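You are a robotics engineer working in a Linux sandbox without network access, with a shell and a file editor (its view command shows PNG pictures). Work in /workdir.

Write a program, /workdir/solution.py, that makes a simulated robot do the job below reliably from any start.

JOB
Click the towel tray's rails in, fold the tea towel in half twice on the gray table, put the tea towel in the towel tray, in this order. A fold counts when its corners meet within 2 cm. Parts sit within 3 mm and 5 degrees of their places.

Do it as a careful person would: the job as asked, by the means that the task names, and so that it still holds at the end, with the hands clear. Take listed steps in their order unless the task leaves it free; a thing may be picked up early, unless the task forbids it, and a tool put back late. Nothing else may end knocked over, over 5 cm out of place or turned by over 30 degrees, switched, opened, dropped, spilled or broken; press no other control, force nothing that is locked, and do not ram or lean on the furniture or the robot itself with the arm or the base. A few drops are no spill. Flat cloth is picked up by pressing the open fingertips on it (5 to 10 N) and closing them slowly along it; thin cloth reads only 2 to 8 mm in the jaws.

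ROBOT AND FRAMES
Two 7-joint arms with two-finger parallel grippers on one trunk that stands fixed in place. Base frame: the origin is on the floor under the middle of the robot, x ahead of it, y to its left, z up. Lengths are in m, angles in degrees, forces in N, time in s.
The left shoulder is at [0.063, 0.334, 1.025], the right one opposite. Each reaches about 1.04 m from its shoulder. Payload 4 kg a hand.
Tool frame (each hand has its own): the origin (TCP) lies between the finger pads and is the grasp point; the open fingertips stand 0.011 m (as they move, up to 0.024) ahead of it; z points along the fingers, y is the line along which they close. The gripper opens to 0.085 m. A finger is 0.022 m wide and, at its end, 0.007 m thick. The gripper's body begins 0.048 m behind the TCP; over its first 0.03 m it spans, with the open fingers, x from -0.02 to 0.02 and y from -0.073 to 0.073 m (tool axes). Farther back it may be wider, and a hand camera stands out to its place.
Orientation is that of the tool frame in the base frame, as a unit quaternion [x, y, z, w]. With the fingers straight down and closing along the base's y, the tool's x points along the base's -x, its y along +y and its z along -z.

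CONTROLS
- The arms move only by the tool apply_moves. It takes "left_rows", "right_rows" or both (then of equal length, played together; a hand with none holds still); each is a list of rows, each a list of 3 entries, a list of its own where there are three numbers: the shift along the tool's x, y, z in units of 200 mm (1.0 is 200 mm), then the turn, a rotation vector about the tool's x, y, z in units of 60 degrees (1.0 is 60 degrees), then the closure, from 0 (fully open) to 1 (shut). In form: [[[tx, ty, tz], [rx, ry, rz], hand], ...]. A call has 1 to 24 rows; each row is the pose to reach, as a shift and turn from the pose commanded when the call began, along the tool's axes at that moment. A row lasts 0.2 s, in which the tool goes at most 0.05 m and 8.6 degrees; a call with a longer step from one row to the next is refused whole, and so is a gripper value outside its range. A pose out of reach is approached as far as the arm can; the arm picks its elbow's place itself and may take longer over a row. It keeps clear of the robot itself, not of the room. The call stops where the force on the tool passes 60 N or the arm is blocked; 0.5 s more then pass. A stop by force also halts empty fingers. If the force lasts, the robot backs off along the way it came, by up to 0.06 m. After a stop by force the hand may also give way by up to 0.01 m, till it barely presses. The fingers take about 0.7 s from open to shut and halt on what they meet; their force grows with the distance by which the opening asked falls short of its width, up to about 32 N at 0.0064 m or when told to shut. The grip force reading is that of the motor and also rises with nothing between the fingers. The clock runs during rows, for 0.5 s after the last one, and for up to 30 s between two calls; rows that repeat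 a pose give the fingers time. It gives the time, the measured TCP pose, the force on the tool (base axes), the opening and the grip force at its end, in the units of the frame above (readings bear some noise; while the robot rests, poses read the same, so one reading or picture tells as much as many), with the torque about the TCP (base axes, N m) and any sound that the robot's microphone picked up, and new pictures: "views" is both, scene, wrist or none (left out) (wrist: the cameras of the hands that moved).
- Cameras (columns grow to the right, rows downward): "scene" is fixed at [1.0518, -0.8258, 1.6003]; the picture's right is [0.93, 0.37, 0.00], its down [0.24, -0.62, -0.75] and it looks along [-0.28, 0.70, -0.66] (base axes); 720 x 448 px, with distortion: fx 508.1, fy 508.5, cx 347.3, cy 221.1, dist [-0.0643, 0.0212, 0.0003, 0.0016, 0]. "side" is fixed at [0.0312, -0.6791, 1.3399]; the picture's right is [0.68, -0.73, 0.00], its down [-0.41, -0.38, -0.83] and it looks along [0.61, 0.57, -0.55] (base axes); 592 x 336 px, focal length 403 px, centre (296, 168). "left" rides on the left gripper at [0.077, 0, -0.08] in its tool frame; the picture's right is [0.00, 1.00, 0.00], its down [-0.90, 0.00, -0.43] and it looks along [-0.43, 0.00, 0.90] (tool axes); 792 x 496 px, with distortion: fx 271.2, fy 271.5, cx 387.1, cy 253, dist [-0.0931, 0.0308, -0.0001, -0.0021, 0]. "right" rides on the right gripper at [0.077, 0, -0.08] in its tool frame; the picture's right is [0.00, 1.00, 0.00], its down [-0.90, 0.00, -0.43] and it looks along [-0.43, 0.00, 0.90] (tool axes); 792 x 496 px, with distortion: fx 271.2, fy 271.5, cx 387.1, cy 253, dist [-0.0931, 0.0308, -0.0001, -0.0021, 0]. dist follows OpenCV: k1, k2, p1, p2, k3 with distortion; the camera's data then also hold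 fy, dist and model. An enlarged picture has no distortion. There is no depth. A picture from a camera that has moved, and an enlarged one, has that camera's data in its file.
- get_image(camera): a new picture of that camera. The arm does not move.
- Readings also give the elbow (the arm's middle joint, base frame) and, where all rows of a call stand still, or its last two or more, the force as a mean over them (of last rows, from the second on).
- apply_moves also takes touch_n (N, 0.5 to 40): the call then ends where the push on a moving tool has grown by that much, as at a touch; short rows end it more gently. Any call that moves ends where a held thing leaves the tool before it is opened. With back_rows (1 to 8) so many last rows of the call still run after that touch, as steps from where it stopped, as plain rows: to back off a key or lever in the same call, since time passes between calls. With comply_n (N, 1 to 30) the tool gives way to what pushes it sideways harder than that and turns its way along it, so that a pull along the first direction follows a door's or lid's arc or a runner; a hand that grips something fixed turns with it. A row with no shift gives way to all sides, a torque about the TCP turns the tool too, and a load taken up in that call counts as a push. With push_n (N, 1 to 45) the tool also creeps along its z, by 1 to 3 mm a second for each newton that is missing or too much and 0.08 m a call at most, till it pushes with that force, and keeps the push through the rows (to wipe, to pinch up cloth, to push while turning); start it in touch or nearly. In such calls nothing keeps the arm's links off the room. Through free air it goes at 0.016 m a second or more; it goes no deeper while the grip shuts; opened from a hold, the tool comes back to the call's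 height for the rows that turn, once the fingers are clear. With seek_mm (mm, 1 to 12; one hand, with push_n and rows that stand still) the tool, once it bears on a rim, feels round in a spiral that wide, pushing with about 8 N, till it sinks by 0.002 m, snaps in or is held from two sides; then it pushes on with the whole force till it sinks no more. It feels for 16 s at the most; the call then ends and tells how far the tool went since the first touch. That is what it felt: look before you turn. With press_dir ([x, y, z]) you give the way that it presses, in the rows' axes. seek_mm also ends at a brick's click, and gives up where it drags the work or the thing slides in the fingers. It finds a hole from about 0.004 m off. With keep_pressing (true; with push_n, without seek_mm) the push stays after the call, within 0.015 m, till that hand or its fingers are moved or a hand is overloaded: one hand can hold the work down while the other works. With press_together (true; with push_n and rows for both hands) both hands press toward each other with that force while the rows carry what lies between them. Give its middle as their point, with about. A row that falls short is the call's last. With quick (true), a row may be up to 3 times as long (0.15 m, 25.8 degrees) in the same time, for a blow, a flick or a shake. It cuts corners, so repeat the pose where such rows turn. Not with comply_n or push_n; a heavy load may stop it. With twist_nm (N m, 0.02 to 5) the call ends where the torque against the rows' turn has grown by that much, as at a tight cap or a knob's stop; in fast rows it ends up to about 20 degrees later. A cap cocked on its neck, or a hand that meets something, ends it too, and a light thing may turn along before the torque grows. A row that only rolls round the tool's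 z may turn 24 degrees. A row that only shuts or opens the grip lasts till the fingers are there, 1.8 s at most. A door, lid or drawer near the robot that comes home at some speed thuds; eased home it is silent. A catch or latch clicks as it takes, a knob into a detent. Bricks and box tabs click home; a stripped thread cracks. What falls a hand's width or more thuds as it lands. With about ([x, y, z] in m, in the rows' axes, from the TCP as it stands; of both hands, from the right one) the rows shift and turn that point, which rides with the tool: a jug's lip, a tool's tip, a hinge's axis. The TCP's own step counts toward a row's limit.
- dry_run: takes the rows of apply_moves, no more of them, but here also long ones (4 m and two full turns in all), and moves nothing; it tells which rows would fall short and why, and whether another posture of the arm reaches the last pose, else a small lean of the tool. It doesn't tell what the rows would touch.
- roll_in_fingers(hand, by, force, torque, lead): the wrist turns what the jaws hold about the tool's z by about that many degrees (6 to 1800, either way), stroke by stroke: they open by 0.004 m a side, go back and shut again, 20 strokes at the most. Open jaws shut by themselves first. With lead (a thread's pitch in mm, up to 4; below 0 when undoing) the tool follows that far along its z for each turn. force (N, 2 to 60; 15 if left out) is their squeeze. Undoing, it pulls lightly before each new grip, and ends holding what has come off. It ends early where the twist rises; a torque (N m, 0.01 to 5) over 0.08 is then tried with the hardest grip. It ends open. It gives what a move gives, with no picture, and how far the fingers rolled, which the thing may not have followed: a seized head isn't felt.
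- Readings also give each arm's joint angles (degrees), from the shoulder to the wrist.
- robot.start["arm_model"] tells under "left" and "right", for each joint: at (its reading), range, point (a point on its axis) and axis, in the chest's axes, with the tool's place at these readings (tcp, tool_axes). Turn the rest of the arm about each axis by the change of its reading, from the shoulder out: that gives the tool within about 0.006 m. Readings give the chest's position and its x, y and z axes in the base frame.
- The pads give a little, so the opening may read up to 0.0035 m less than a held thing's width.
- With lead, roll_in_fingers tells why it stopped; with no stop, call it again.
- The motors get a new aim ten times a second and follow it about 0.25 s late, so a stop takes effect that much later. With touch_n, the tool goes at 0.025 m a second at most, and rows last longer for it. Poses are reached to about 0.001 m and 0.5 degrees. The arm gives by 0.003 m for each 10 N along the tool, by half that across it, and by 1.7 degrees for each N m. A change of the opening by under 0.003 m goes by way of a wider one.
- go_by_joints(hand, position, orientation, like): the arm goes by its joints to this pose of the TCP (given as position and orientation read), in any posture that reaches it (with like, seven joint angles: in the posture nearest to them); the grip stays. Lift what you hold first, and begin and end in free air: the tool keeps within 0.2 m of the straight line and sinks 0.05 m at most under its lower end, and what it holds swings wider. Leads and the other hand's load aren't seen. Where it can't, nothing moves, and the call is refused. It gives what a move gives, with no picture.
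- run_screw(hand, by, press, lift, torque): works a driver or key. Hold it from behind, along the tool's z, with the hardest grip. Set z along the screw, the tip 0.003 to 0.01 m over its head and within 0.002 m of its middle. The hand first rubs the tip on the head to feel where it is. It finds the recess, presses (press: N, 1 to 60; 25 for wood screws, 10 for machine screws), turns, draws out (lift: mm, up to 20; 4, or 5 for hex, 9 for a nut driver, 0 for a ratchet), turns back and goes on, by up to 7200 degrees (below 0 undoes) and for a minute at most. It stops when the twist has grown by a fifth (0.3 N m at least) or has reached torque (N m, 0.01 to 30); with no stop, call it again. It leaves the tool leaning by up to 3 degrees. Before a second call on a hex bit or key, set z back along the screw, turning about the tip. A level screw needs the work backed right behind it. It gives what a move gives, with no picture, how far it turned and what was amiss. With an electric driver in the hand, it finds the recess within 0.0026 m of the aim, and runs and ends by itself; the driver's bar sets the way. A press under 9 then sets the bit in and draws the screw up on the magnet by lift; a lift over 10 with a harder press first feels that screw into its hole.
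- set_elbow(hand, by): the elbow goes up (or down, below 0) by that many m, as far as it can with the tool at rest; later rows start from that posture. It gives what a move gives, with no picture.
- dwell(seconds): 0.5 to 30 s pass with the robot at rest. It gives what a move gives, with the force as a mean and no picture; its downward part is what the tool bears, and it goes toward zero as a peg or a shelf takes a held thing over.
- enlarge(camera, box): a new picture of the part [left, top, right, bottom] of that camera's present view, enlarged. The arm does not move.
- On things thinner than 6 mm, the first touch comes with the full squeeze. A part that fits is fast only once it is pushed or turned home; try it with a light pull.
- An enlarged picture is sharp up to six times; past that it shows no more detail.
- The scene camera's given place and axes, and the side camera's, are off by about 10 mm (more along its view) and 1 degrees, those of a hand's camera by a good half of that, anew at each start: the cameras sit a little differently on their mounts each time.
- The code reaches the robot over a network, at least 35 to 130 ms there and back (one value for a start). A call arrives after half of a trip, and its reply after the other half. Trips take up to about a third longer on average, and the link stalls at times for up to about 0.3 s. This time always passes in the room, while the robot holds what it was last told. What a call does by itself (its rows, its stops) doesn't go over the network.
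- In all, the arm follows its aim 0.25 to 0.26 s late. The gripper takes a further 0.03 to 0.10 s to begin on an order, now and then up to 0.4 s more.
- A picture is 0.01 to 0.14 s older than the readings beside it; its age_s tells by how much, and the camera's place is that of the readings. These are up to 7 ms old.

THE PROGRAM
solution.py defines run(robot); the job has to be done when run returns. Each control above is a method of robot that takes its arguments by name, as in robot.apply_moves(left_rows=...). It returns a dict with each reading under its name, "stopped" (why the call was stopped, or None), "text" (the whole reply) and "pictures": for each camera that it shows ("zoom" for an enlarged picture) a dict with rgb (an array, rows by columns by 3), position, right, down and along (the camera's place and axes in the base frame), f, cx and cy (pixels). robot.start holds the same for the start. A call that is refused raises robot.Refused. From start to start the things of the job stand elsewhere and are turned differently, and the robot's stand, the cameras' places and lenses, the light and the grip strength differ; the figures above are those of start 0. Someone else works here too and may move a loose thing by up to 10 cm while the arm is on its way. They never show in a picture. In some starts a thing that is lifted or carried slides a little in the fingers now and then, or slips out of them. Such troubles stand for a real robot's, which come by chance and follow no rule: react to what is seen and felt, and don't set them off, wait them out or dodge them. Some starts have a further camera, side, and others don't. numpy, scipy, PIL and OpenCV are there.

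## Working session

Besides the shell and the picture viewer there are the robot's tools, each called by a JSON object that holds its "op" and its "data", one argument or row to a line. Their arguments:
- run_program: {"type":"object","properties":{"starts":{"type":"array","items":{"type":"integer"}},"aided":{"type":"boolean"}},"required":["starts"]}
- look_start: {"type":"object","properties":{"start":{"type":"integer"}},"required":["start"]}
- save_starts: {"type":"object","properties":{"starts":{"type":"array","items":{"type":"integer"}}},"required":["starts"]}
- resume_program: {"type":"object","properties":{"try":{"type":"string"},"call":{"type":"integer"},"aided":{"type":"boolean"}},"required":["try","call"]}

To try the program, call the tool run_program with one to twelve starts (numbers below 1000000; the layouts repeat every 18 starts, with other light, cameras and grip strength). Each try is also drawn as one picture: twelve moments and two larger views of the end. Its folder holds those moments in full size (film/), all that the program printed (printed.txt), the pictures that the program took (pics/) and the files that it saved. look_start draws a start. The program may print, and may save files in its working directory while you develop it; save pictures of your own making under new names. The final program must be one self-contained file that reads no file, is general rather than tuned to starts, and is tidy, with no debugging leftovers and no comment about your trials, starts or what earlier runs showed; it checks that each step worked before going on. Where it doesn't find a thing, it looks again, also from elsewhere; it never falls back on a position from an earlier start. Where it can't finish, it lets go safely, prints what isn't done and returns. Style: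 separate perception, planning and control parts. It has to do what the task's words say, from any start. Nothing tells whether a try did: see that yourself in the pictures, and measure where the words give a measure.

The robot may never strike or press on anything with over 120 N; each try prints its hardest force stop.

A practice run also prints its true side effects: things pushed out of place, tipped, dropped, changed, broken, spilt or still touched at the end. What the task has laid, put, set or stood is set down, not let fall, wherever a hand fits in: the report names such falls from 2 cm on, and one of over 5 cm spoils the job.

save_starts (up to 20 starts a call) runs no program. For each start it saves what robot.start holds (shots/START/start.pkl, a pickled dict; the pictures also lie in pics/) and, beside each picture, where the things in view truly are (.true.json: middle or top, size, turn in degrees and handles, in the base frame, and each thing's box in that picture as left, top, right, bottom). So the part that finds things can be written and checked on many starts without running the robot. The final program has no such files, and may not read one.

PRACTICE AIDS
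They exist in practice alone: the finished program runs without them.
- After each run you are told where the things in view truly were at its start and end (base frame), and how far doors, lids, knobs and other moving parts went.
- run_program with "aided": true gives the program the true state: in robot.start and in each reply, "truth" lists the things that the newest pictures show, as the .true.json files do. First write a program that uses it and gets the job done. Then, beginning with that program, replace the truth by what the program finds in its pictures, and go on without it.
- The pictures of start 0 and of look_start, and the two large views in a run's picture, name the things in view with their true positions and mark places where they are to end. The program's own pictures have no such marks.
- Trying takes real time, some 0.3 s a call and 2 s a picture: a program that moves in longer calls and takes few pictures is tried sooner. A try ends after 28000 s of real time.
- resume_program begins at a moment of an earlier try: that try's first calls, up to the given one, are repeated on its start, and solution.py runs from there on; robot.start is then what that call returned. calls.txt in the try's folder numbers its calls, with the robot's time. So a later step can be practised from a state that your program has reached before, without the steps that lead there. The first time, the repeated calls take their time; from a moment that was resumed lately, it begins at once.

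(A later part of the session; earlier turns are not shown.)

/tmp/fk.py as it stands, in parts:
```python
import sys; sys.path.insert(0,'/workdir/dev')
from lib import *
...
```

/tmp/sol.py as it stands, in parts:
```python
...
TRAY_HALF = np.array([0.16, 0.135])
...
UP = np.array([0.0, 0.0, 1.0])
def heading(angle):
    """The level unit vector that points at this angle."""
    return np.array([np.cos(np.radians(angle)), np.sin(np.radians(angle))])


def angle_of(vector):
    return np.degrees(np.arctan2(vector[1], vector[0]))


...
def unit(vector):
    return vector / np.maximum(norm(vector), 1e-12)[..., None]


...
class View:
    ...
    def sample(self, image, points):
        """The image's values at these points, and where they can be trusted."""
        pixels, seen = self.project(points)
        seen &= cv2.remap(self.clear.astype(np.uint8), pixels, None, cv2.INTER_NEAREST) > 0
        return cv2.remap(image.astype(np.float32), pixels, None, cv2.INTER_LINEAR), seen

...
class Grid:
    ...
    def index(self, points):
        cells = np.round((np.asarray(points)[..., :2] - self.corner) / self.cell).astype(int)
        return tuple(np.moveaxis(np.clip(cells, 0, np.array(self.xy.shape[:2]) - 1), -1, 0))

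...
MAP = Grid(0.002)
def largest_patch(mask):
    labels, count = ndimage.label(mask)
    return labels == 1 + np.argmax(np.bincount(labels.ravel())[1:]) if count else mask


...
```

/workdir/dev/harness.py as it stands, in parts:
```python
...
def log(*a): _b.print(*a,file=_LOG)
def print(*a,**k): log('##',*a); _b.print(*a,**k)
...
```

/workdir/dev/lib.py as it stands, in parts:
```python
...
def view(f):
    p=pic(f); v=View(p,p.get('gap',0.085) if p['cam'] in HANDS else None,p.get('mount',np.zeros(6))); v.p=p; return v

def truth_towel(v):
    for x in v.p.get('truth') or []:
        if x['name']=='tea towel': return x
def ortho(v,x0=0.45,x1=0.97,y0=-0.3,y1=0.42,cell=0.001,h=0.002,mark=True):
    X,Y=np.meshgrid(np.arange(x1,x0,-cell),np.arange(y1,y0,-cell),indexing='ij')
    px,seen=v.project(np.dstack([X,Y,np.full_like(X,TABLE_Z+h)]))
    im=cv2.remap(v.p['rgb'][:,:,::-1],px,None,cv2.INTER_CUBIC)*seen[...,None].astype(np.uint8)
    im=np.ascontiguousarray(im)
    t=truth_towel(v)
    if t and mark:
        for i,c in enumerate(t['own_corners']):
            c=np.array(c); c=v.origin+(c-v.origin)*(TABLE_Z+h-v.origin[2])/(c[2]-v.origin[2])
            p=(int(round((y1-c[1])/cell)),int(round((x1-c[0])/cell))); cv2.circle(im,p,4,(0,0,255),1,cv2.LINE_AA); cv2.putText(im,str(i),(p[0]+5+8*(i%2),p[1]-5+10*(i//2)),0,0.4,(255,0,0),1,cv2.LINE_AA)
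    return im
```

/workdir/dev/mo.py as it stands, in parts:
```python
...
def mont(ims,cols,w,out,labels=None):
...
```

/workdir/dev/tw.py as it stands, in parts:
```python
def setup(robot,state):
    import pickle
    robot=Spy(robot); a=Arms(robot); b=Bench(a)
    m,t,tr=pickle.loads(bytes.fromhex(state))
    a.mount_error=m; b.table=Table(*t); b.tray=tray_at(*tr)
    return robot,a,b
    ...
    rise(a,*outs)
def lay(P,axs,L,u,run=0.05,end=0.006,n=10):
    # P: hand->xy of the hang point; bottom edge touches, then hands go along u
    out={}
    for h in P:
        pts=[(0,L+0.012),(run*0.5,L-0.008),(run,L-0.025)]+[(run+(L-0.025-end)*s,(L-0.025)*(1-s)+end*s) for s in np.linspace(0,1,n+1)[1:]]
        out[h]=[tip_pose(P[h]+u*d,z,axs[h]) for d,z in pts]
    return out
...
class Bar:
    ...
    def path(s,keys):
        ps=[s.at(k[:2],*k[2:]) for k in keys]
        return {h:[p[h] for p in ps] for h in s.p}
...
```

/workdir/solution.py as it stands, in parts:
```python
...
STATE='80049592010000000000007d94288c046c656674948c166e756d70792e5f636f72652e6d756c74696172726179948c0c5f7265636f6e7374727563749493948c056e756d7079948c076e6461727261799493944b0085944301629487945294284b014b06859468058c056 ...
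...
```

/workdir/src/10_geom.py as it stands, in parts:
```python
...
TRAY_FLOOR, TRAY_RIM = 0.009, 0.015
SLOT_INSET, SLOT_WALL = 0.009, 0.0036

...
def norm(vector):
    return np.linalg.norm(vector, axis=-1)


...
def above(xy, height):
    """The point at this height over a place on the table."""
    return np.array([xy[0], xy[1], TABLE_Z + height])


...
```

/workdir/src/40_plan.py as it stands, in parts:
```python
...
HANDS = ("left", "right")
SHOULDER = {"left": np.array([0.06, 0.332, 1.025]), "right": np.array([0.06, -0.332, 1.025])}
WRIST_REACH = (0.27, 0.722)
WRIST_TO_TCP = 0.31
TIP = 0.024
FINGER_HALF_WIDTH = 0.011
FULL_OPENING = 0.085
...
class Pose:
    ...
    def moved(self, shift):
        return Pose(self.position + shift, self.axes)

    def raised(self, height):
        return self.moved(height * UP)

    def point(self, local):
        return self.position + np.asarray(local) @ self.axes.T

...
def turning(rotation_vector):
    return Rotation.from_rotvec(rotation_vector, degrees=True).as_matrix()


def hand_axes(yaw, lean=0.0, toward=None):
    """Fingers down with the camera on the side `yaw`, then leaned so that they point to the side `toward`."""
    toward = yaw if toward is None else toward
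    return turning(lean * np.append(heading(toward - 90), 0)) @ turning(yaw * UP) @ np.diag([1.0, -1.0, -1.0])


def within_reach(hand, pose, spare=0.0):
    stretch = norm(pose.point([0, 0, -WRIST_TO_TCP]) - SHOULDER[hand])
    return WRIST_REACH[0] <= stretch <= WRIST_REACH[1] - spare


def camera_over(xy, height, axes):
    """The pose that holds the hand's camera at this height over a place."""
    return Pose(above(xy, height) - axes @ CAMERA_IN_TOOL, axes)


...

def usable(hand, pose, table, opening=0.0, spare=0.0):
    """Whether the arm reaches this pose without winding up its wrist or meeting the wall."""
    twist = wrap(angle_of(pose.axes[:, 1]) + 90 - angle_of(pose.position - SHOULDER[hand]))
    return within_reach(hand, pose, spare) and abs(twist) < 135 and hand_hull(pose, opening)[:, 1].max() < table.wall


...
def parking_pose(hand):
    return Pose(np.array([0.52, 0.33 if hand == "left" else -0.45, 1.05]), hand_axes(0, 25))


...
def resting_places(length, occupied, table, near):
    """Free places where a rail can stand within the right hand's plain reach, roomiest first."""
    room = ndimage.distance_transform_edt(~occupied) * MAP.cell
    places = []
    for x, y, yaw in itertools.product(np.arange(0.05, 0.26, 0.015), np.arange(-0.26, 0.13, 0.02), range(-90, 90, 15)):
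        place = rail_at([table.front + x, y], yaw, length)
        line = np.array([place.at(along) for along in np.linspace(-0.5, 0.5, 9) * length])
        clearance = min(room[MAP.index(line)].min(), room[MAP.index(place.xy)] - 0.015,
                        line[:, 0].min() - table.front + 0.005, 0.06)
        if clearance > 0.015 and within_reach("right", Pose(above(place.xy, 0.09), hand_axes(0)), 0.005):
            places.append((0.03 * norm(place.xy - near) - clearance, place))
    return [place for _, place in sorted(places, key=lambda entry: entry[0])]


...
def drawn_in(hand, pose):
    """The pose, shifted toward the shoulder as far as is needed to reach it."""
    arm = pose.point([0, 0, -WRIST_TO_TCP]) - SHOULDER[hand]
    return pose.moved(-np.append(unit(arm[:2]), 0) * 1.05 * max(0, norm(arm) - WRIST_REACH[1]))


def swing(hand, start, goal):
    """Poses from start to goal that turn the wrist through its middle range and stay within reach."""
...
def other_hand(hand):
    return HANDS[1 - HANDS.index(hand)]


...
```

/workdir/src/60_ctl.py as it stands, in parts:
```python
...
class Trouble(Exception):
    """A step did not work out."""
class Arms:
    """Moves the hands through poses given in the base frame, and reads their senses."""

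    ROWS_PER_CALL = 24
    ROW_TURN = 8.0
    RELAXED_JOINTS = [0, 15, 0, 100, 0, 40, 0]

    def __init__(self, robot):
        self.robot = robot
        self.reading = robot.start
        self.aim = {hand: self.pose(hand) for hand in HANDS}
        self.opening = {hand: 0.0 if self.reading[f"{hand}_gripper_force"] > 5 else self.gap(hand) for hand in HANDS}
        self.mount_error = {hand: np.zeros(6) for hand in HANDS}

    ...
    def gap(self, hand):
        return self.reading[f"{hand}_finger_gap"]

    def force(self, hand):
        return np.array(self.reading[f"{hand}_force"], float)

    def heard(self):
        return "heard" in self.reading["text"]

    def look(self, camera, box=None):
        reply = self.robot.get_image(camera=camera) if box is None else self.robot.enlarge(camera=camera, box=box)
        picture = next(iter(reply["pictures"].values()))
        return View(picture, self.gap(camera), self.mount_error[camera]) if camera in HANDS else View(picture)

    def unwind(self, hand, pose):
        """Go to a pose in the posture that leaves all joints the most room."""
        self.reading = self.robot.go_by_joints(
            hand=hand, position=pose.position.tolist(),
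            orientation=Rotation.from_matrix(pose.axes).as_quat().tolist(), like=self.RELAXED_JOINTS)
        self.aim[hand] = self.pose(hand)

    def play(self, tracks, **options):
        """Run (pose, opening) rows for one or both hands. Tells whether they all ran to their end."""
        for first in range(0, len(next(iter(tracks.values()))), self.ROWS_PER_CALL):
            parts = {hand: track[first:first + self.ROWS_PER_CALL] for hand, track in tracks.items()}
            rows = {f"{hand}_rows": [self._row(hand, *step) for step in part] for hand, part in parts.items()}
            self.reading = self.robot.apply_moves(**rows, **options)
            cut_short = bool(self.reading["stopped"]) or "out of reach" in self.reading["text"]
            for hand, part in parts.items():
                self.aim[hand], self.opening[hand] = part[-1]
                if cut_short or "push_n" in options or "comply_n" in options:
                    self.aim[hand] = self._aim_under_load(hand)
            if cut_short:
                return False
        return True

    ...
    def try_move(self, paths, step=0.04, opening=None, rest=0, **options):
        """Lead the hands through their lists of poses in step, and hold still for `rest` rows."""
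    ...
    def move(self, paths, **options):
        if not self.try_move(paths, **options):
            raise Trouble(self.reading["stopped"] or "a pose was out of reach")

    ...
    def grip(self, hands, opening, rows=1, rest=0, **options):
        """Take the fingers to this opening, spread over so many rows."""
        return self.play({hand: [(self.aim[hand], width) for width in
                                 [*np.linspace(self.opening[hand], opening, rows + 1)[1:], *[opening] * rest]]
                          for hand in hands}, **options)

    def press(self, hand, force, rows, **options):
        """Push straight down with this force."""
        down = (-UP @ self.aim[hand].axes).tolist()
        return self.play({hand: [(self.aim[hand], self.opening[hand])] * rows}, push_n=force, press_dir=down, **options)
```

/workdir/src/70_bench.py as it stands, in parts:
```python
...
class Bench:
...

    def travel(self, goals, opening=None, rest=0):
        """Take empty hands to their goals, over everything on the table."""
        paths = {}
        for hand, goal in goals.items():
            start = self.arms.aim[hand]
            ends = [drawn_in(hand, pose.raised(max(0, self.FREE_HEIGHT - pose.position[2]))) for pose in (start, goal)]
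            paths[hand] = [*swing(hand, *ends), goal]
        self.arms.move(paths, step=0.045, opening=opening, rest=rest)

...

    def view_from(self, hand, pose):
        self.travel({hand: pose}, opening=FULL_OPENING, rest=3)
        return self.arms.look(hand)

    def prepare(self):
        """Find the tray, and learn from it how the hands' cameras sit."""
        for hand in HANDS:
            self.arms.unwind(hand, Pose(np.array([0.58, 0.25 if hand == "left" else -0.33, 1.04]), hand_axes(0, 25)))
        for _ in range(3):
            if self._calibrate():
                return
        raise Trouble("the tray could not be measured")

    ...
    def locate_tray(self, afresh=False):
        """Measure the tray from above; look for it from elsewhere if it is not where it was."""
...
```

View /workdir/v/m.png

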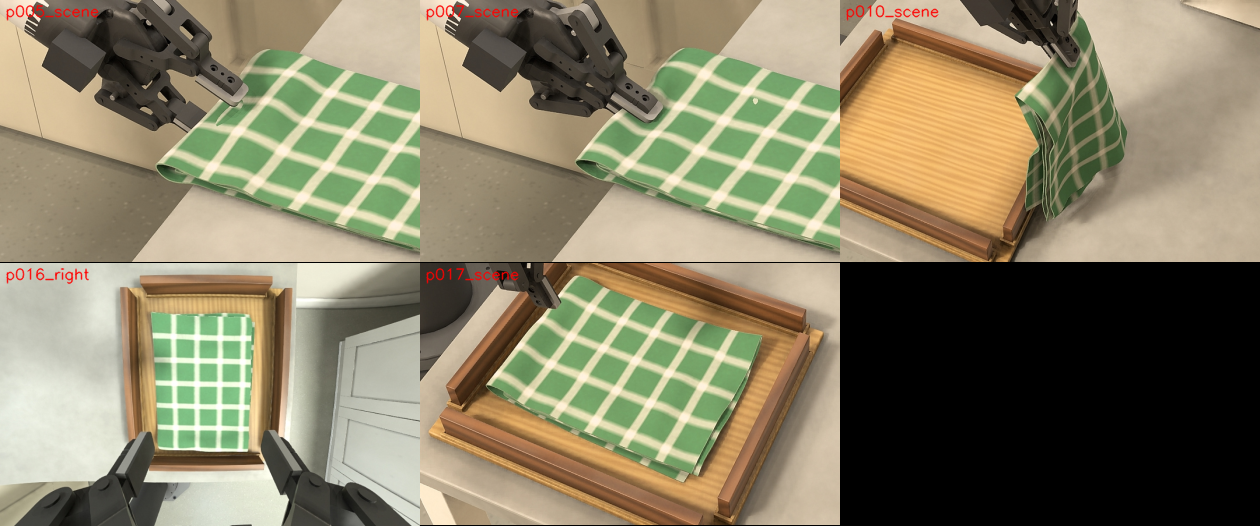

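```bash
cd /workdir && sed -i 's/^SLOT_INSET, SLOT_WALL = 0.009, 0.0036/&\nTOWEL = np.array([0.475, 0.333])\nSTRIPE = 0.011/' src/10_geom.py && cat > src/24_towel.py <<'E'

def towel_cells(view, height=0.002):
    """The map cells that the towel covers, its pale stripes included, and the cells that the view shows."""
    level = MAP.level(height)
    green, seen = view.sample(view.greenness, level)
    colour = view.sample(cv2.GaussianBlur(view.colour, (0, 0), 0.7), level)[0]
    wood = ndimage.binary_dilation(view.sample(view.light_wood | view.dark_wood, level)[0] > 0.5, iterations=2)
    checks = ndimage.binary_opening((green > 0.55) & seen)
    if not checks.any():
        return checks, seen
    away = ndimage.distance_transform_edt(~checks) * MAP.cell
    body = ndimage.distance_transform_edt(away < STRIPE) * MAP.cell >= STRIPE
    tint = (colour[..., 1] - colour[..., 2]) / (colour[..., 1] + 0.1)
    bare = (seen & ~wood & (away > 1.5 * STRIPE) & (np.abs(tint) < 0.1)).astype(float)
    tint = tint - ndimage.gaussian_filter(tint * bare, 6) / (ndimage.gaussian_filter(bare, 6) + 1e-4)
    stripes = tint[body & seen & (away > 0.3 * STRIPE)]
    pale = seen & ~wood & (away < 1.25 * STRIPE) & (tint > 0.55 * (np.median(stripes) if len(stripes) else 1))
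    cells = ndimage.gaussian_filter((body | pale).astype(float), 1.0) > 0.5
    return ndimage.binary_fill_holes(largest_patch(cells)), seen


def polygon_area(points):
    x, y = np.moveaxis(np.asarray(points), -1, 0)
    return (x * np.roll(y, -1, -1) - y * np.roll(x, -1, -1)).sum(axis=-1) / 2


class Sheet:
    """The towel as seen from above. Its corners run anticlockwise: near left, near right, far right, far left."""

    def __init__(self, cells):
        self.cells = cells
        self.area = cells.sum() * MAP.cell ** 2
        self.middle = MAP.xy[cells].mean(axis=0)
        self.depth = ndimage.distance_transform_edt(cells) * MAP.cell
        contours, _ = cv2.findContours(cells.astype(np.uint8), cv2.RETR_EXTERNAL, cv2.CHAIN_APPROX_NONE)
        outline = MAP.corner + MAP.cell * max(contours, key=len)[:, 0, ::-1]
        self.outline = outline if polygon_area(outline) > 0 else outline[::-1]
        corners = np.array([self._sharpened(index) for index in self._widest_four()])
        self.corners = max((np.roll(corners, turn, 0) for turn in range(4)),
                           key=lambda c: (c[0] - c[1] + c[3] - c[2])[1] + (c[2] - c[1] + c[3] - c[0])[0])

    def _widest_four(self):
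        """The four points of the outline that span the most area."""
        hull = np.sort(cv2.convexHull((self.outline * 1000).astype(np.float32), returnPoints=False).ravel())
        fours = np.array(list(itertools.combinations(hull[::1 + len(hull) // 50], 4)))
        return fours[np.argmax(polygon_area(self.outline[fours]))]

    def _sharpened(self, index):
        """Where the edges on either side of a blunt corner meet, if they are straight."""
        lines = []
        for side in (-1, 1):
            edge = self.outline.take(index + side * np.arange(6, 30), axis=0, mode="wrap")
            normal = np.linalg.svd(edge - edge.mean(axis=0))[2][1]
            normal *= np.sign(normal @ (edge.mean(axis=0) - self.middle))
            lines.append([*normal, normal @ edge.mean(axis=0) + MAP.cell / 2])
        meeting = np.linalg.lstsq(np.array(lines)[:, :2], np.array(lines)[:, 2], rcond=None)[0]
        return meeting if norm(meeting - self.outline[index]) < 0.012 else self.outline[index]

    def span(self, first, second):
        return norm(self.corners[first] - self.corners[second])

    def raggedness(self):
        """How far the outline strays from the straight sides between the corners."""
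        sides = (self.corners * 1000).astype(np.float32)
        return max(abs(cv2.pointPolygonTest(sides, tuple(point * 1000), True)) for point in self.outline) / 1000

    def inside(self, point, depth):
        """The place nearest to a point that lies at least this far within the outline."""
        places = MAP.xy[self.depth >= min(depth, self.depth.max())]
        return places[np.argmin(norm(places - point))]


def find_towel(view, height=0.002):
    cells, _ = towel_cells(view, height)
    return Sheet(cells) if cells.sum() * MAP.cell ** 2 > 0.008 else None

E
cat > /tmp/t1.py <<'E'
import sys; sys.path.insert(0,'/workdir/dev')
from lib import *
ims=[];lab=[]
for f in sys.argv[3:]:
    v=view(f); t0=time.time(); s=find_towel(v); dt=time.time()-t0
    im=ortho(v); tr=truth_towel(v)
    px=lambda p:np.round(np.stack([(0.42-p[...,1]),(0.97-p[...,0])],-1)/0.001).astype(np.int32)
    if s:
        cv2.polylines(im,[px(s.outline)],True,(255,0,255),1)
        for c in s.corners: cv2.drawMarker(im,tuple(map(int,px(c))),(255,0,0),0,12,2)
        print(f[5:],'err',np.round((s.corners-np.array(tr['own_corners'])[:,:2])*1000).astype(int).tolist() if tr and s.area>.1 else '','sides',np.array([s.span(i,(i+1)%4) for i in range(4)]),'rag %.3f area %.2f dt %.2f'%(s.raggedness(),s.area/TOWEL.prod(),dt))
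    ims.append(im); lab.append(f[5:-4])
mo.mont(ims,int(sys.argv[1]),int(sys.argv[2]),'/workdir/v/m.png',lab)
E
cp /tmp/t1.py dev/sheets.py; cp /tmp/fk.py dev/fk.py; python dev/sheets.py 3 480 runs/011_start0/p00[28]* runs/012_start0/p0{02,13,19}* runs/017_start0/p018* runs/019_start0/p012* runs/022_start0/p015* runs/010_start6/p031*
```

```text
011_start0/p002_left.pkl err  sides [0.21  0.14  0.203 0.223] rag 0.039 area 0.24 dt 0.19
011_start0/p008_left.pkl err  sides [0.155 0.198 0.336 0.252] rag 0.044 area 0.34 dt 0.16
012_start0/p002_left.pkl err [[17, -1], [26, 9], [1, 10], [-2, -11]] sides [0.457 0.251 0.451 0.315] rag 0.043 area 0.83 dt 0.17
012_start0/p013_left.pkl err [[28, -4], [11, 0], [-4, 0], [0, -12]] sides [0.461 0.306 0.441 0.308] rag 0.028 area 0.88 dt 0.15
012_start0/p019_left.pkl err [[2, 0], [-1, -1], [-5, -1], [2, -12]] sides [0.474 0.323 0.463 0.334] rag 0.019 area 0.97 dt 0.15
017_start0/p018_left.pkl err  sides [0.466 0.159 0.477 0.16 ] rag 0.015 area 0.48 dt 0.16
019_start0/p012_left.pkl err  sides [0.167 0.226 0.174 0.222] rag 0.017 area 0.26 dt 0.16
022_start0/p015_left.pkl err  sides [0.19  0.231 0.175 0.225] rag 0.030 area 0.27 dt 0.14
010_start6/p031_left.pkl err  sides [0.144 0.205 0.237 0.211] rag 0.037 area 0.25 dt 0.16
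```

View /workdir/v/m.png

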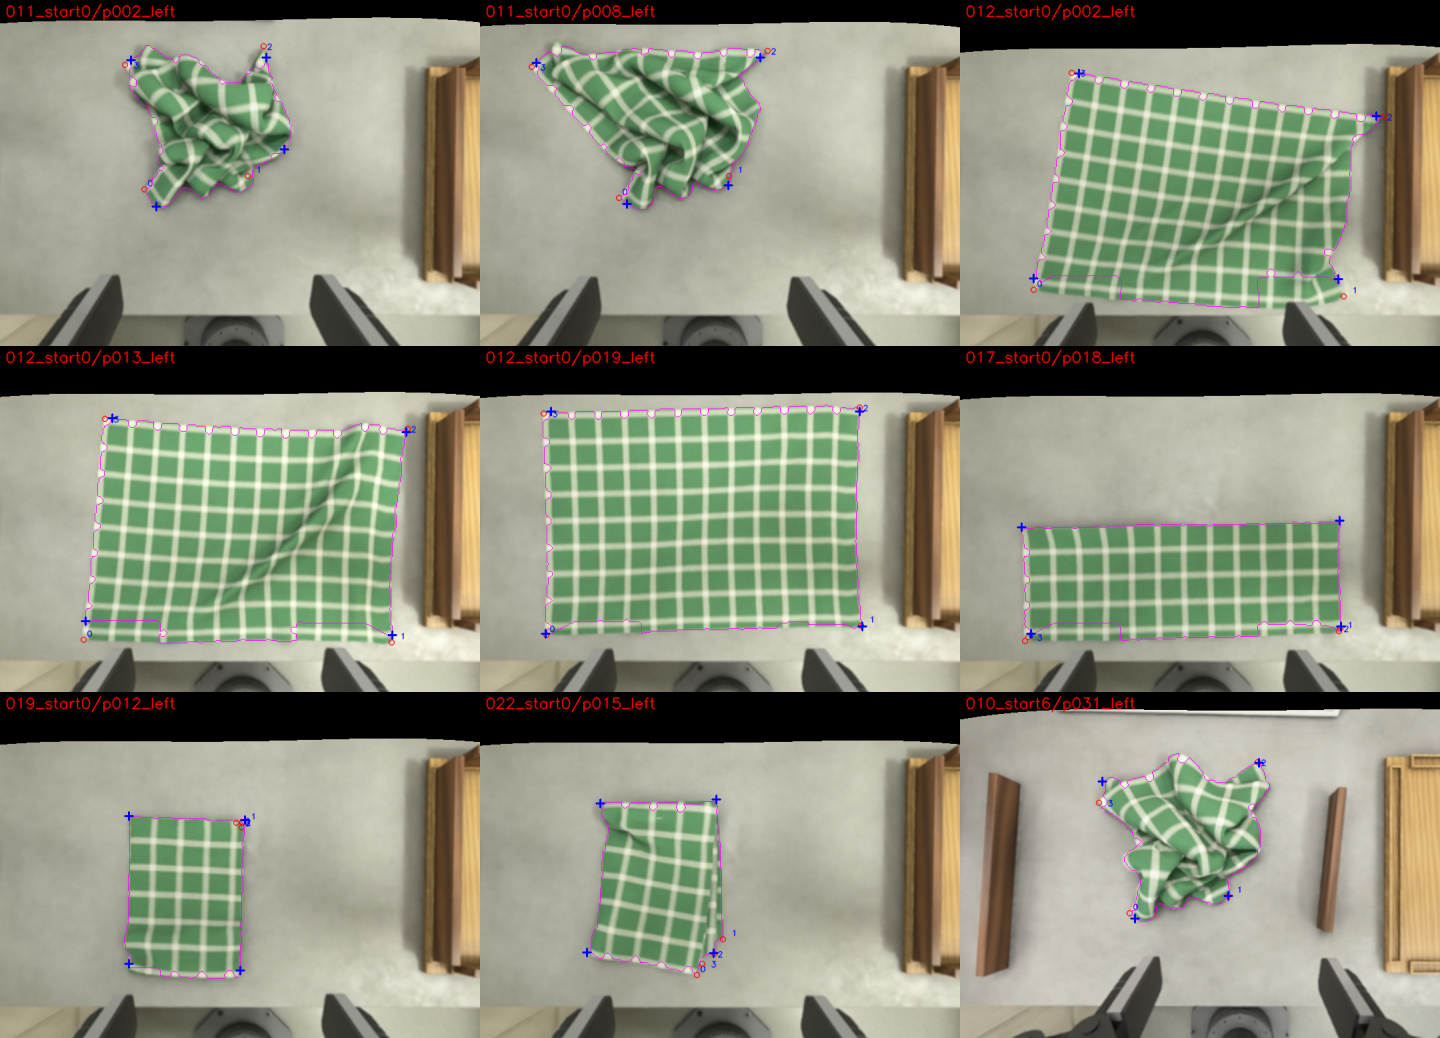

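```bash
cd /workdir && python - <<'E'
import sys; sys.path.insert(0,'/workdir/dev')
from lib import *
v=view('runs/012_start0/p019_left.pkl')
for y in (0.305,0.282,-0.015):
    pts=np.array([[[x,y,0.742] for x in np.arange(0.850,0.892,0.003)]])
    c=v.sample(cv2.GaussianBlur(v.colour,(0,0),0.7),pts)[0][0]
    print(y); print((c[:,1]*100).round()); print(((c[:,1]-c[:,2])*100).round()); print(((c[:,1]-c[:,0])*100).round())
print(v.p['rgb'].max(axis=(0,1)), np.median(v.p['rgb'][100:300,50:150],axis=(0,1)))
E
```

```text
0.305
[ 83.  82.  82.  85. 101. 112. 108.  95.  98. 100.  99.  99.  98.  98.  98.]
[21. 21. 21. 20. 12.  7.  7.  6. -0. -1. -0. -0. -0. -0. -0.]
[28. 28. 28. 25. 14.  6.  6.  6.  1. -1. -1. -1. -1. -1. -1.]
0.282
[116. 116. 116. 118. 126. 134. 132. 116. 100. 100. 100. 100. 100. 100. 100.]
[ 7.  7.  6.  6.  2. -2. -2.  0. -2. -2. -1. -0. -0. -0. -0.]
[ 5.  6.  5.  5.  1. -1. -1.  0. -1. -1. -1. -1. -1. -1. -1.]
-0.015
[ 92.  93.  92.  92.  91.  91. 105. 123. 123. 110. 105. 108. 109. 110. 110.]
[24. 23. 22. 22. 23. 22. 15.  8.  6.  7.  1. -1. -1. -2. -2.]
[31. 31. 31. 31. 31. 29. 20.  8.  6.  8.  2. -0. -0. -0. -0.]
[252 254 239] [162. 161. 145.]
```

```bash
cd /workdir && python - <<'E'
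import re
s=open('src/24_towel.py').read()
a=s.index('def towel_cells'); b=s.index('def polygon_area')
s=s[:a]+'''def closed(cells, radius):
    """The cells with all gaps narrower than twice the radius filled."""
    return ndimage.distance_transform_edt(ndimage.distance_transform_edt(~cells) < radius / MAP.cell) >= radius / MAP.cell


def towel_cells(view, height=0.002):
    """The map cells that the towel covers, its pale stripes included, and the cells that the view shows."""
    level = MAP.level(height)
    green, seen = view.sample(view.greenness, level)
    checks = ndimage.binary_opening((green > 0.55) & seen)
    if not checks.any():
        return checks, seen
    away = ndimage.distance_transform_edt(~checks) * MAP.cell
    plain = seen & ~ndimage.binary_dilation(view.sample(view.light_wood | view.dark_wood, level)[0] > 0.5, iterations=2)
    red, green, blue = cv2.split(view.sample(cv2.GaussianBlur(view.colour, (0, 0), 0.7), level)[0])
    bare = (plain & (away > 1.3 * STRIPE) & (green > 0.5)).astype(float)

    def excess(values):
        return values - ndimage.gaussian_filter(values * bare, 4) / (ndimage.gaussian_filter(bare, 4) + 1e-6)

    paleness = excess((2 * green - red - blue) / (green + 0.1)) / 0.12 + np.clip(excess(green) - 0.1, 0, 1) / 0.2
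    cells = closed(checks | ndimage.binary_opening(plain & (away < 1.25 * STRIPE) & (paleness > 0.55)), STRIPE)
    return ndimage.binary_fill_holes(largest_patch(cells)), seen


'''+s[b:]
open('src/24_towel.py','w').write(s)
E
cat > src/42_plan_towel.py <<'E'

def touching(xy, height, axes, opening=0.0):
    """The pose that has the lowest edge of the fingertips at this height over a place."""
    edge = -np.clip(8 * axes[2, 0], -1, 1) * FINGER_HALF_WIDTH
    return Pose(above(xy, height) - axes @ [edge, 0, TIP - 0.013 * (opening / FULL_OPENING) ** 2.3], axes)


def overhead_pose(hand, xy, height):
    """A pose whose camera sees the table all round a place, with the fingers out of the way."""
    for shortfall in np.arange(0, 0.4, 0.01):
        pose = camera_over(xy - [shortfall, 0], height, hand_axes(0, 4 + np.degrees(shortfall / height)))
        if within_reach(hand, pose, 0.015):
            break
    return pose


def rectangle(middle, size):
    """Corners of a rectangle with its first side along y, in the order of a sheet's."""
    return middle + np.array([[-1, 1], [-1, -1], [1, -1], [1, 1]]) * size[::-1] / 2


def spreading_place(table, tray):
    """Where the open towel is to lie: by the front edge, between the arms and clear of the tray."""
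    return np.array([table.front + 0.035 + TOWEL[1] / 2, max(0.03, tray.xy[1] + TRAY_HALF[1] + 0.055 + TOWEL[0] / 2)])


EDGES = ((0, 1), (3, 2), (1, 2), (0, 3))
DIAGONALS = ((0, 2), (1, 3))


def slack(sheet, goal):
    """By how much each edge and diagonal of the sheet is shorter than that of the goal."""
    return {pair: norm(goal[pair[0]] - goal[pair[1]]) - sheet.span(*pair) for pair in EDGES + DIAGONALS}


def lies_flat(sheet, size, tolerance):
    """Whether the sheet is a smooth rectangle of this size."""
    short = slack(sheet, rectangle(sheet.middle, size))
    return (max(abs(short[pair]) for pair in EDGES) < tolerance and sheet.raggedness() < tolerance + 0.003
            and abs(short[DIAGONALS[0]] - short[DIAGONALS[1]]) < 2.5 * tolerance)


def spreading_pull(sheet, goal, pulled):
    """Two corners to draw apart next, and the stroke for each. Pairs just pulled wait for the others."""
    off = norm(sheet.corners - goal)
    need = {pair: (short if pair in EDGES else 0.4 * short) + 0.15 * off[list(pair)].sum() + 0.003
            for pair, short in slack(sheet, goal).items()}
    for age, pair in enumerate(reversed(pulled[-3:])):
        need[pair] *= 0.25 * (age + 1)
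    pair = max(need, key=need.get)
    strokes = []
    for corner, other in (pair, pair[::-1]):
        start = sheet.inside(sheet.corners[corner], 0.011)
        inward = unit(unit(goal[corner - 1] - goal[corner]) + unit(goal[corner - 3] - goal[corner]))
        end = goal[corner] + inward * norm(start - sheet.corners[corner]) + 0.005 * unit(goal[corner] - goal[other])
        strokes.append((start, end))
    return pair, strokes


def stroke_attitudes(hand, stroke, table):
    """The attitudes, each with its lean, in which this hand can draw its fingertips along a stroke."""
    outward = angle_of(np.mean(stroke, axis=0) - SHOULDER[hand][:2])
    for turn, lean in itertools.product((0, -25, 25), range(4, 53, 6)):
        axes = hand_axes(outward + turn, lean)
        if all(usable(hand, touching(xy, height, axes), table, spare=0.008) for xy in stroke for height in (0, 0.08)):
            yield lean + 0.2 * abs(turn), axes


def share_strokes(strokes, table):
    """Give each hand one of two strokes, as (start, end, axes), so that the arms keep clear of each other."""
    plans = []
    for order in (strokes, strokes[::-1]):
        options = [list(stroke_attitudes(hand, stroke, table)) for hand, stroke in zip(HANDS, order)]
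        for (left_lean, left), (right_lean, right) in itertools.product(*options):
            plans.append((left_lean + right_lean + 1.2 * abs(left_lean - right_lean),
                          {"left": (*order[0], left), "right": (*order[1], right)}))
    for _, plan in sorted(plans, key=lambda entry: entry[0]):
        if all(clearance({hand: touching(start + share * (end - start), 0, axes)
                          for hand, (start, end, axes) in plan.items()}) > 0.03 for share in (0, 0.5, 1)):
            return plan
    return None


class Hanger:
    """Hands that hold the towel's top edge and move as one body."""

    def __init__(self, poses, middle, yaw):
        self.poses, self.middle, self.yaw = poses, middle, yaw

    def at(self, x, y, height, yaw, pitch):
        """The poses with the held edge here, and the fingers tipped forward by `pitch` or as far as reach demands."""
        for angle in np.arange(pitch, pitch + 60, 2):
            turn = turning(-angle * np.append(heading(yaw), 0)) @ turning((yaw - self.yaw) * UP)
            poses = {hand: Pose(above((x, y), height) + turn @ (pose.position - self.middle), turn @ pose.axes)
                     for hand, pose in self.poses.items()}
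            if all(within_reach(hand, pose, 0.012) for hand, pose in poses.items()):
                break
        return poses

    def through(self, stations):
        """Paths through stations (x, y, height, yaw, pitch), starting from the first."""
        stations = np.array(stations, float)
        steps = [self.at(*(start + share * (end - start))) for start, end in zip(stations, stations[1:])
                 for share in np.linspace(0, 1, 2 + int(norm((end - start)[:3]) / 0.06))[1:]]
        return {hand: [step[hand] for step in steps] for hand in self.poses}

E
python - <<'E'
s=open('/workdir/src/40_plan.py').read()
s=s.replace('''def usable(hand''','''def arm_spheres(hand, pose):
    """Centres and radii of spheres that hold the hand and the arm, with the elbow up."""
    parts = np.array([(0, 0, 0.005, 0.02), (0, 0.04, -0.05, 0.03), (0, -0.04, -0.05, 0.03), (0.075, 0, -0.08, 0.035),
                      (-0.01, 0, -0.11, 0.055), (0.015, 0, -0.17, 0.065), (0, 0, -0.24, 0.05), (0, 0, -0.31, 0.055)])
    wrist, shoulder = pose.point([0, 0, -WRIST_TO_TCP]), SHOULDER[hand]
    line, stretch = unit(wrist - shoulder), norm(wrist - shoulder)
    ahead = min((UPPER_ARM ** 2 - FOREARM ** 2 + stretch ** 2) / (2 * stretch), UPPER_ARM)
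    elbow = shoulder + ahead * line + np.sqrt(UPPER_ARM ** 2 - ahead ** 2) * unit(UP - line[2] * line)
    links = np.vstack([np.linspace(wrist, elbow, 6), np.linspace(elbow, shoulder, 6)])
    return np.vstack([pose.point(parts[:, :3]), links]), np.append(parts[:, 3], np.full(len(links), 0.06))


def clearance(poses):
    """The room between the two arms."""
    (left, left_radii), (right, right_radii) = (arm_spheres(hand, poses[hand]) for hand in HANDS)
    return (norm(left[:, None] - right) - left_radii[:, None] - right_radii).min()


def elbow_swing(hand, pose, elbow):
    """How far the elbow has swung from straight up: outward above zero, inward below."""
    line = unit(pose.point([0, 0, -WRIST_TO_TCP]) - SHOULDER[hand])
    upward = unit(UP - line[2] * line)
    outward = np.cross(upward, line) * np.sign(SHOULDER[hand][1])
    return angle_of((elbow - SHOULDER[hand]) @ np.column_stack([upward, outward]))


def usable(hand''').replace('WRIST_TO_TCP = 0.31','UPPER_ARM, FOREARM, WRIST_TO_TCP = 0.42, 0.315, 0.31')
s=s.replace('''np.array([0.52, 0.33 if hand == "left" else -0.45, 1.05])''','''np.array([0.58, 0.33 if hand == "left" else -0.42, 1.04])''')
s=s.replace("clearance = min(room","free = min(room").replace("                        line[:, 0].min()","                   line[:, 0].min()").replace("if clearance > 0.015","if free > 0.015").replace("- clearance, place","- free, place")
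open('/workdir/src/40_plan.py','w').write(s)

s=open('/workdir/src/60_ctl.py').read()
s=s.replace('''    RELAXED_JOINTS = [0, 15, 0, 100, 0, 40, 0]''','''    RELAXED_JOINTS = {"left": [30, 15, 30, 100, 0, 40, 0], "right": [0, 15, 0, 100, 0, 40, 0]}''').replace('like=self.RELAXED_JOINTS)','like=self.RELAXED_JOINTS[hand])')
s=s.replace('''    def heard(self)''','''    def elbow_swing(self, hand):
        return elbow_swing(hand, self.pose(hand), np.array(self.reading[f"{hand}_elbow"], float))

    def wound_up(self, hand):
        return np.abs(np.subtract(self.reading[f"{hand}_joint angles"], self.RELAXED_JOINTS[hand])[::2]).max() > 30

    def heard(self)''')
a=s.index('    def press(')
s=s[:a]+'''    def press_along(self, tracks, force, **options):
        """Run rows while pushing down with this force."""
        down = unit(sum(-UP @ self.aim[hand].axes for hand in tracks))
        return self.play(tracks, push_n=force, press_dir=down.tolist(), **options)

    def press(self, hand, force, rows, **options):
        return self.press_along({hand: [(self.aim[hand], self.opening[hand])] * rows}, force, **options)

    def rise(self, hands, height=0.05):
        self.move({hand: [drawn_in(hand, self.aim[hand].raised(height))] for hand in hands}, step=0.02)

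'''
open('/workdir/src/60_ctl.py','w').write(s)

s=open('/workdir/src/70_bench.py').read()
a=s.index('    def travel('); b=s.index('    def view_from')
s=s[:a]+'''    def _routes(self, goals):
        """Paths over everything on the table, and the least room that they leave between the arms."""
        paths = {}
        for hand, goal in goals.items():
            start = self.arms.aim[hand]
            ends = [drawn_in(hand, pose.raised(max(0, self.FREE_HEIGHT - pose.position[2]))) for pose in (start, goal)]
            paths[hand] = [*swing(hand, *ends), goal]
        rooms = [clearance({**self.arms.aim, **dict(zip(paths, poses))}) for poses in zip(*paths.values())]
        return paths, min(rooms[1:]) - min(0.04, clearance(self.arms.aim), rooms[-1] if len(goals) > 1 else 1)

    def travel(self, goals, opening=None, rest=0):
        """Take empty hands to their goals. An arm that would be in the way steps aside."""
        if "left" in goals and self.arms.elbow_swing("left") > 12:
            self.arms.raise_elbow("left")
        paths, room = self._routes(goals)
        if room < -0.005:
            self.park(*(HANDS if len(goals) > 1 else [other_hand(*goals)]))
            paths, _ = self._routes(goals)
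        self.arms.move(paths, step=0.045, opening=opening, rest=rest)

    def park(self, *hands):
        goals = {hand: parking_pose(hand) for hand in hands
                 if norm(self.arms.aim[hand].position - parking_pose(hand).position) > 0.02}
        if len(goals) == 1 and self._routes(goals)[1] < -0.005:
            goals = {hand: parking_pose(hand) for hand in HANDS}
        if goals:
            self.arms.move(self._routes(goals)[0], step=0.045)
        for hand, pose in goals.items():
            if self.arms.wound_up(hand):
                self.arms.unwind(hand, pose)

'''+s[b:]
s=s.replace('''Pose(np.array([0.58, 0.25 if hand == "left" else -0.33, 1.04]), hand_axes(0, 25)))''','''parking_pose(hand).moved([0, -0.08 if hand == "left" else 0, 0]))''')
open('/workdir/src/70_bench.py','w').write(s)
s=open('/workdir/src/60_ctl.py').read()
s=s.replace('''    def play(''','''    def raise_elbow(self, hand):
        self.reading = self.robot.set_elbow(hand=hand, by=0.2)

    def play(''')
open('/workdir/src/60_ctl.py','w').write(s)
E
cat > src/74_towel.py <<'E'

class TowelFolding:
    """Spreads the towel, folds it twice and lays it in the tray.

    A fold is made by lifting the towel along the fold's line, so that its halves hang together,
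    and laying it down again. The corners are never gripped, so they stay flat.
    """

    ATTEMPTS = 8
    PULLS = 14
    SIZES = (TOWEL, TOWEL * [1, 0.5], TOWEL[::-1] / 2)
    OVERHANG = 0.032

    def __init__(self, bench):
        self.bench, self.arms = bench, bench.arms
        self.folds = 0

    def run(self):
        sheet = self._spread()
        self._fold_lengthwise(sheet)
        sheet = self._look(np.array([0.62, sheet.middle[1]]), 0.33)
        self._fold_across(sheet)
        sheet = self._look(np.array([0.65, 0.12]), 0.28)
        self._put_in_tray(sheet)
        self.bench.locate_tray()

    def _look(self, xy, height, hand="left"):
        self.bench.travel({hand: overhead_pose(hand, xy, height), other_hand(hand): parking_pose(other_hand(hand))},
                          opening=FULL_OPENING, rest=3)
        sheet = find_towel(self.arms.look(hand))
        if sheet is None:
            raise Trouble("the towel was not found")
        log('sheet',sheet.corners.round(3).tolist(),np.array([sheet.span(*p) for p in EDGES+DIAGONALS]).round(3),'rag %.3f'%sheet.raggedness())
        return sheet

    def _spread(self):
        place = spreading_place(self.bench.table, self.bench.tray)
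        goal, pulled = rectangle(place, TOWEL), []
        for _ in range(self.PULLS):
            sheet = self._look(place + [0.01, 0], 0.43)
            if lies_flat(sheet, TOWEL, 0.008) and norm(sheet.corners - goal).max() < 0.025:
                return sheet
            pair, strokes = spreading_pull(sheet, goal, pulled)
            pulled.append(pair)
            plan = share_strokes(strokes, self.bench.table)
            log('pull',pair,np.round(strokes,3).tolist(),bool(plan))
            if plan:
                self._draw(plan)
        raise Trouble("the towel would not lie flat")

    def _come_down(self, places, opening, height=0.01):
        """Bring the fingertips to just over their places, given as (xy, axes)."""
        poses = {hand: touching(xy, height, axes, opening) for hand, (xy, axes) in places.items()}
        self.bench.travel({hand: pose.raised(0.05) for hand, pose in poses.items()}, opening=opening)
        self.arms.move({hand: [pose] for hand, pose in poses.items()}, step=0.013, rest=1)

    def _draw(self, plan, opening=0.0):
        """Press the fingertips on the cloth and draw it along the table."""
        arms = self.arms
        self._come_down({hand: (start, axes) for hand, (start, _, axes) in plan.items()}, opening)
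        rows = min(18, 2 + int(max(norm(end - start) for start, end, _ in plan.values()) / 0.01))
        shares = [*np.zeros(5), *np.linspace(0, 1, rows + 1)]
        arms.press_along({hand: [(arms.aim[hand].moved(share * np.append(end - start, 0)), opening) for share in shares]
                          for hand, (start, end, _) in plan.items()}, 5)
        arms.rise(plan)

    def _pinch(self, places, opening, layers):
        """Gather a pleat of all layers between the fingers of both hands."""
        arms = self.arms
        self._come_down(places, opening)
        widths = [*[opening] * 5, *np.linspace(opening, 0, 10), 0, 0]
        arms.press_along({hand: [(arms.aim[hand], width) for width in widths] for hand in places}, 6)
        if min(arms.gap(hand) for hand in places) < 0.0018 * layers - 0.0006:
            raise Trouble("the fingers did not get hold of the towel")
        left, right = (places[hand][0] for hand in HANDS)
        ease = 0.0015 * np.append(unit(left - right), 0)
        poses = {"left": arms.pose("left").moved(-ease), "right": arms.pose("right").moved(ease)}
        return Hanger(poses, above((left + right) / 2, 0.002), angle_of(left - right))

    def _lay_down(self, hanger, drop, tail, direction):
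        """Lift the towel, let its lower edge touch down at `tail` and lay it out along x."""
        arms, (x, y) = self.arms, tail
        hang = (x, y, drop + 0.015, 90, 0)
        arms.move(hanger.through([(*hanger.middle[:2], 0.002, hanger.yaw, 0),
                                  (*hanger.middle[:2], drop + 0.025, hanger.yaw, 0), hang]), step=0.022, rest=3)
        arms.move(hanger.through([hang, (x + 0.05 * direction, y, drop - 0.025, 90, 0),
                                  (x + (drop + 0.025) * direction, y, 0.008, 90, 0)]), step=0.015)
        self._release(HANDS)

    def _release(self, hands):
        self.arms.grip(hands, 0.028, rows=4)
        self.arms.rise(hands)

    def _fold_lengthwise(self, sheet):
        left, right = (sheet.corners[[0, 3]].mean(axis=0), sheet.corners[[1, 2]].mean(axis=0))
        line = unit(left - right)
        hanger = self._pinch({"left": (left - 0.014 * line, hand_axes(angle_of(-line))),
                              "right": (right + 0.014 * line, hand_axes(angle_of(line)))}, 0.045, layers=1)
        self._lay_down(hanger, TOWEL[1] / 2 - 0.012, (self.bench.table.front + 0.022, sheet.middle[1]), 1)

    def _fold_across(self, sheet):
        near, far = (sheet.inside(sheet.corners[list(pair)].mean(axis=0), 0.002) for pair in EDGES[:2])
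        line = unit(far - near)
        hanger = self._pinch({"left": (far - 0.014 * line, hand_axes(angle_of(line))),
                              "right": (near + 0.005 * line, hand_axes(angle_of(line), 36))}, 0.06, layers=2)
        self._lay_down(hanger, TOWEL[0] / 2 - 0.015, (self.bench.table.front + 0.32, 0.12), -1)

    def _put_in_tray(self, sheet):
        arms, bench = self.arms, self.bench
        edge = sheet.corners[:2].mean(axis=0)
        start = edge + 0.06 * unit(sheet.middle - edge)
        bench.park("left")
        self._draw({"right": (start, np.array([bench.table.front - self.OVERHANG + 0.06, 0.05]), hand_axes(0, 10))}, 0.06)
        bench.locate_tray()
        sheet = self._look(np.array([0.58, 0.05]), 0.28, "right")
        x, y = bench.table.front - 0.018, sheet.corners[:2, 1].mean() - 0.006
        axes = hand_axes(90)
        hanger = Hanger({"right": Pose(above((x, y), 0.013), axes)}, above((x, y), 0), 90)
        bench.travel(hanger.at(x + 0.04, y, 0.12, 90, 15), opening=0.05)
        arms.move(hanger.through([(x + 0.04, y, 0.12, 90, 15), (x - 0.028, y, 0.05, 90, 55), (x - 0.023, y, 0.006, 90, 62)]))
        arms.place("right", hanger.at(x - 0.023, y, 0.006, 90, 62)["right"])
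        arms.try_move({"right": [hanger.at(x, y, 0.006, 90, 62)["right"]]}, step=0.01, touch_n=5)
        arms.grip(["right"], 0.0, rows=6)
        tray = bench.tray
        yaw = 90 + tray.yaw
        arms.move(hanger.through([(x, y, 0.006, 90, 62), (x + 0.1, y, 0.13, 90, 30), (x + 0.24, y, 0.26, 90, 20),
                                  (*tray.at(0.2, 0.2), 0.3, yaw, 35), (*tray.at(0.2), 0.28, yaw, 35),
                                  (*tray.at(0.2), 0.25, yaw, 35)]), step=0.022, rest=3)
        arms.move(hanger.through([(*tray.at(0.2), 0.25, yaw, 35), (*tray.at(0.09), 0.18, yaw, 30),
                                  (*tray.at(-0.092), 0.032, yaw, 10)]), step=0.015)
        self._release(["right"])

E
sed -i 's/^def lay(/def lay_(/' dev/tw.py
python dev/sheets.py 3 480 runs/012_start0/p0{13,19}* runs/017_start0/p018*
./mkt 010_start6 <<'E'
def run(robot):
    robot,a,b=setup(robot,STATE)
    TowelFolding(b).run()
E
```

```text
012_start0/p013_left.pkl err [[28, -3], [11, 0], [-1, 0], [1, 2]] sides [0.461 0.308 0.456 0.308] rag 0.028 area 0.89 dt 0.19
012_start0/p019_left.pkl err [[4, -1], [-1, 0], [-1, -2], [3, 1]] sides [0.473 0.327 0.477 0.333] rag 0.015 area 0.97 dt 0.19
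017_start0/p018_left.pkl err  sides [0.477 0.16  0.478 0.164] rag 0.018 area 0.49 dt 0.19
```

{"op": "resume_program", "data": {
  "try": "010_start6",
  "call": 264,
  "aided": true
}}

```text
start 6: the program crashed; ended at 723 s after 95 calls; force stops 0; side effects: none; picture: runs/025_start6/film.png
truly, at the start (base frame, m): long rail middle [0.741, 0.465, 0.757], turned -94.0 degrees; long rail middle [0.693, 0.347, 0.757], turned -94.0 degrees; short rail middle [0.657, 0.509, 0.757], turned -177.0 degrees; short rail middle [0.714, -0.13, 0.757], turned 175.0 degrees; tea towel middle [0.745, 0.076, 0.759], its own corners [[0.638, 0.166, 0.741], [0.664, 0.018, 0.741], [0.866, -0.026, 0.741], [0.804, 0.213, 0.741]], 24% lying open; gray table top [0.845, 0.025, 0.74], turned -90.0 degrees; towel tray top [0.71, -0.35, 0.749], turned -90.0 degrees; door lever middle [0.339, 0.622, 1.021], turned to -0.0 degrees (shut 0.0, open 40.0)
truly, at the end (base frame, m): long rail middle [0.707, -0.226, 0.766], turned 91.0 degrees; long rail middle [0.71, -0.476, 0.766], turned 91.0 degrees; short rail middle [0.858, -0.349, 0.766], turned -89.0 degrees; short rail middle [0.558, -0.354, 0.766], turned 91.0 degrees; tea towel middle [0.697, 0.071, 0.742], its own corners [[0.536, 0.318, 0.741], [0.53, -0.159, 0.741], [0.855, -0.116, 0.741], [0.871, 0.286, 0.741]], 93% lying open; gray table top [0.845, 0.025, 0.74], turned -90.0 degrees; towel tray top [0.708, -0.351, 0.749], turned -89.0 degrees; towel tray middle [0.708, -0.351, 0.747], turned -89.0 degrees; door lever middle [0.339, 0.622, 1.021], turned to -0.0 degrees (shut 0.0, open 40.0)
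truly, parts that move: door lever turns from 0 (shut) to 40 (open) degrees: -0 at the start, -0 to -0 on the way, -0 at the end
Traceback (most recent call last):
  File "solution.py", line 1536, in run
    TowelFolding(b).run()
    ~~~~~~~~~~~~~~~~~~~^^
  File "solution.py", line 1262, in run
    sheet = self._spread()
  File "solution.py", line 1292, in _spread
    raise Trouble("the towel would not lie flat")
<run_path>.Trouble: the towel would not lie flat
```

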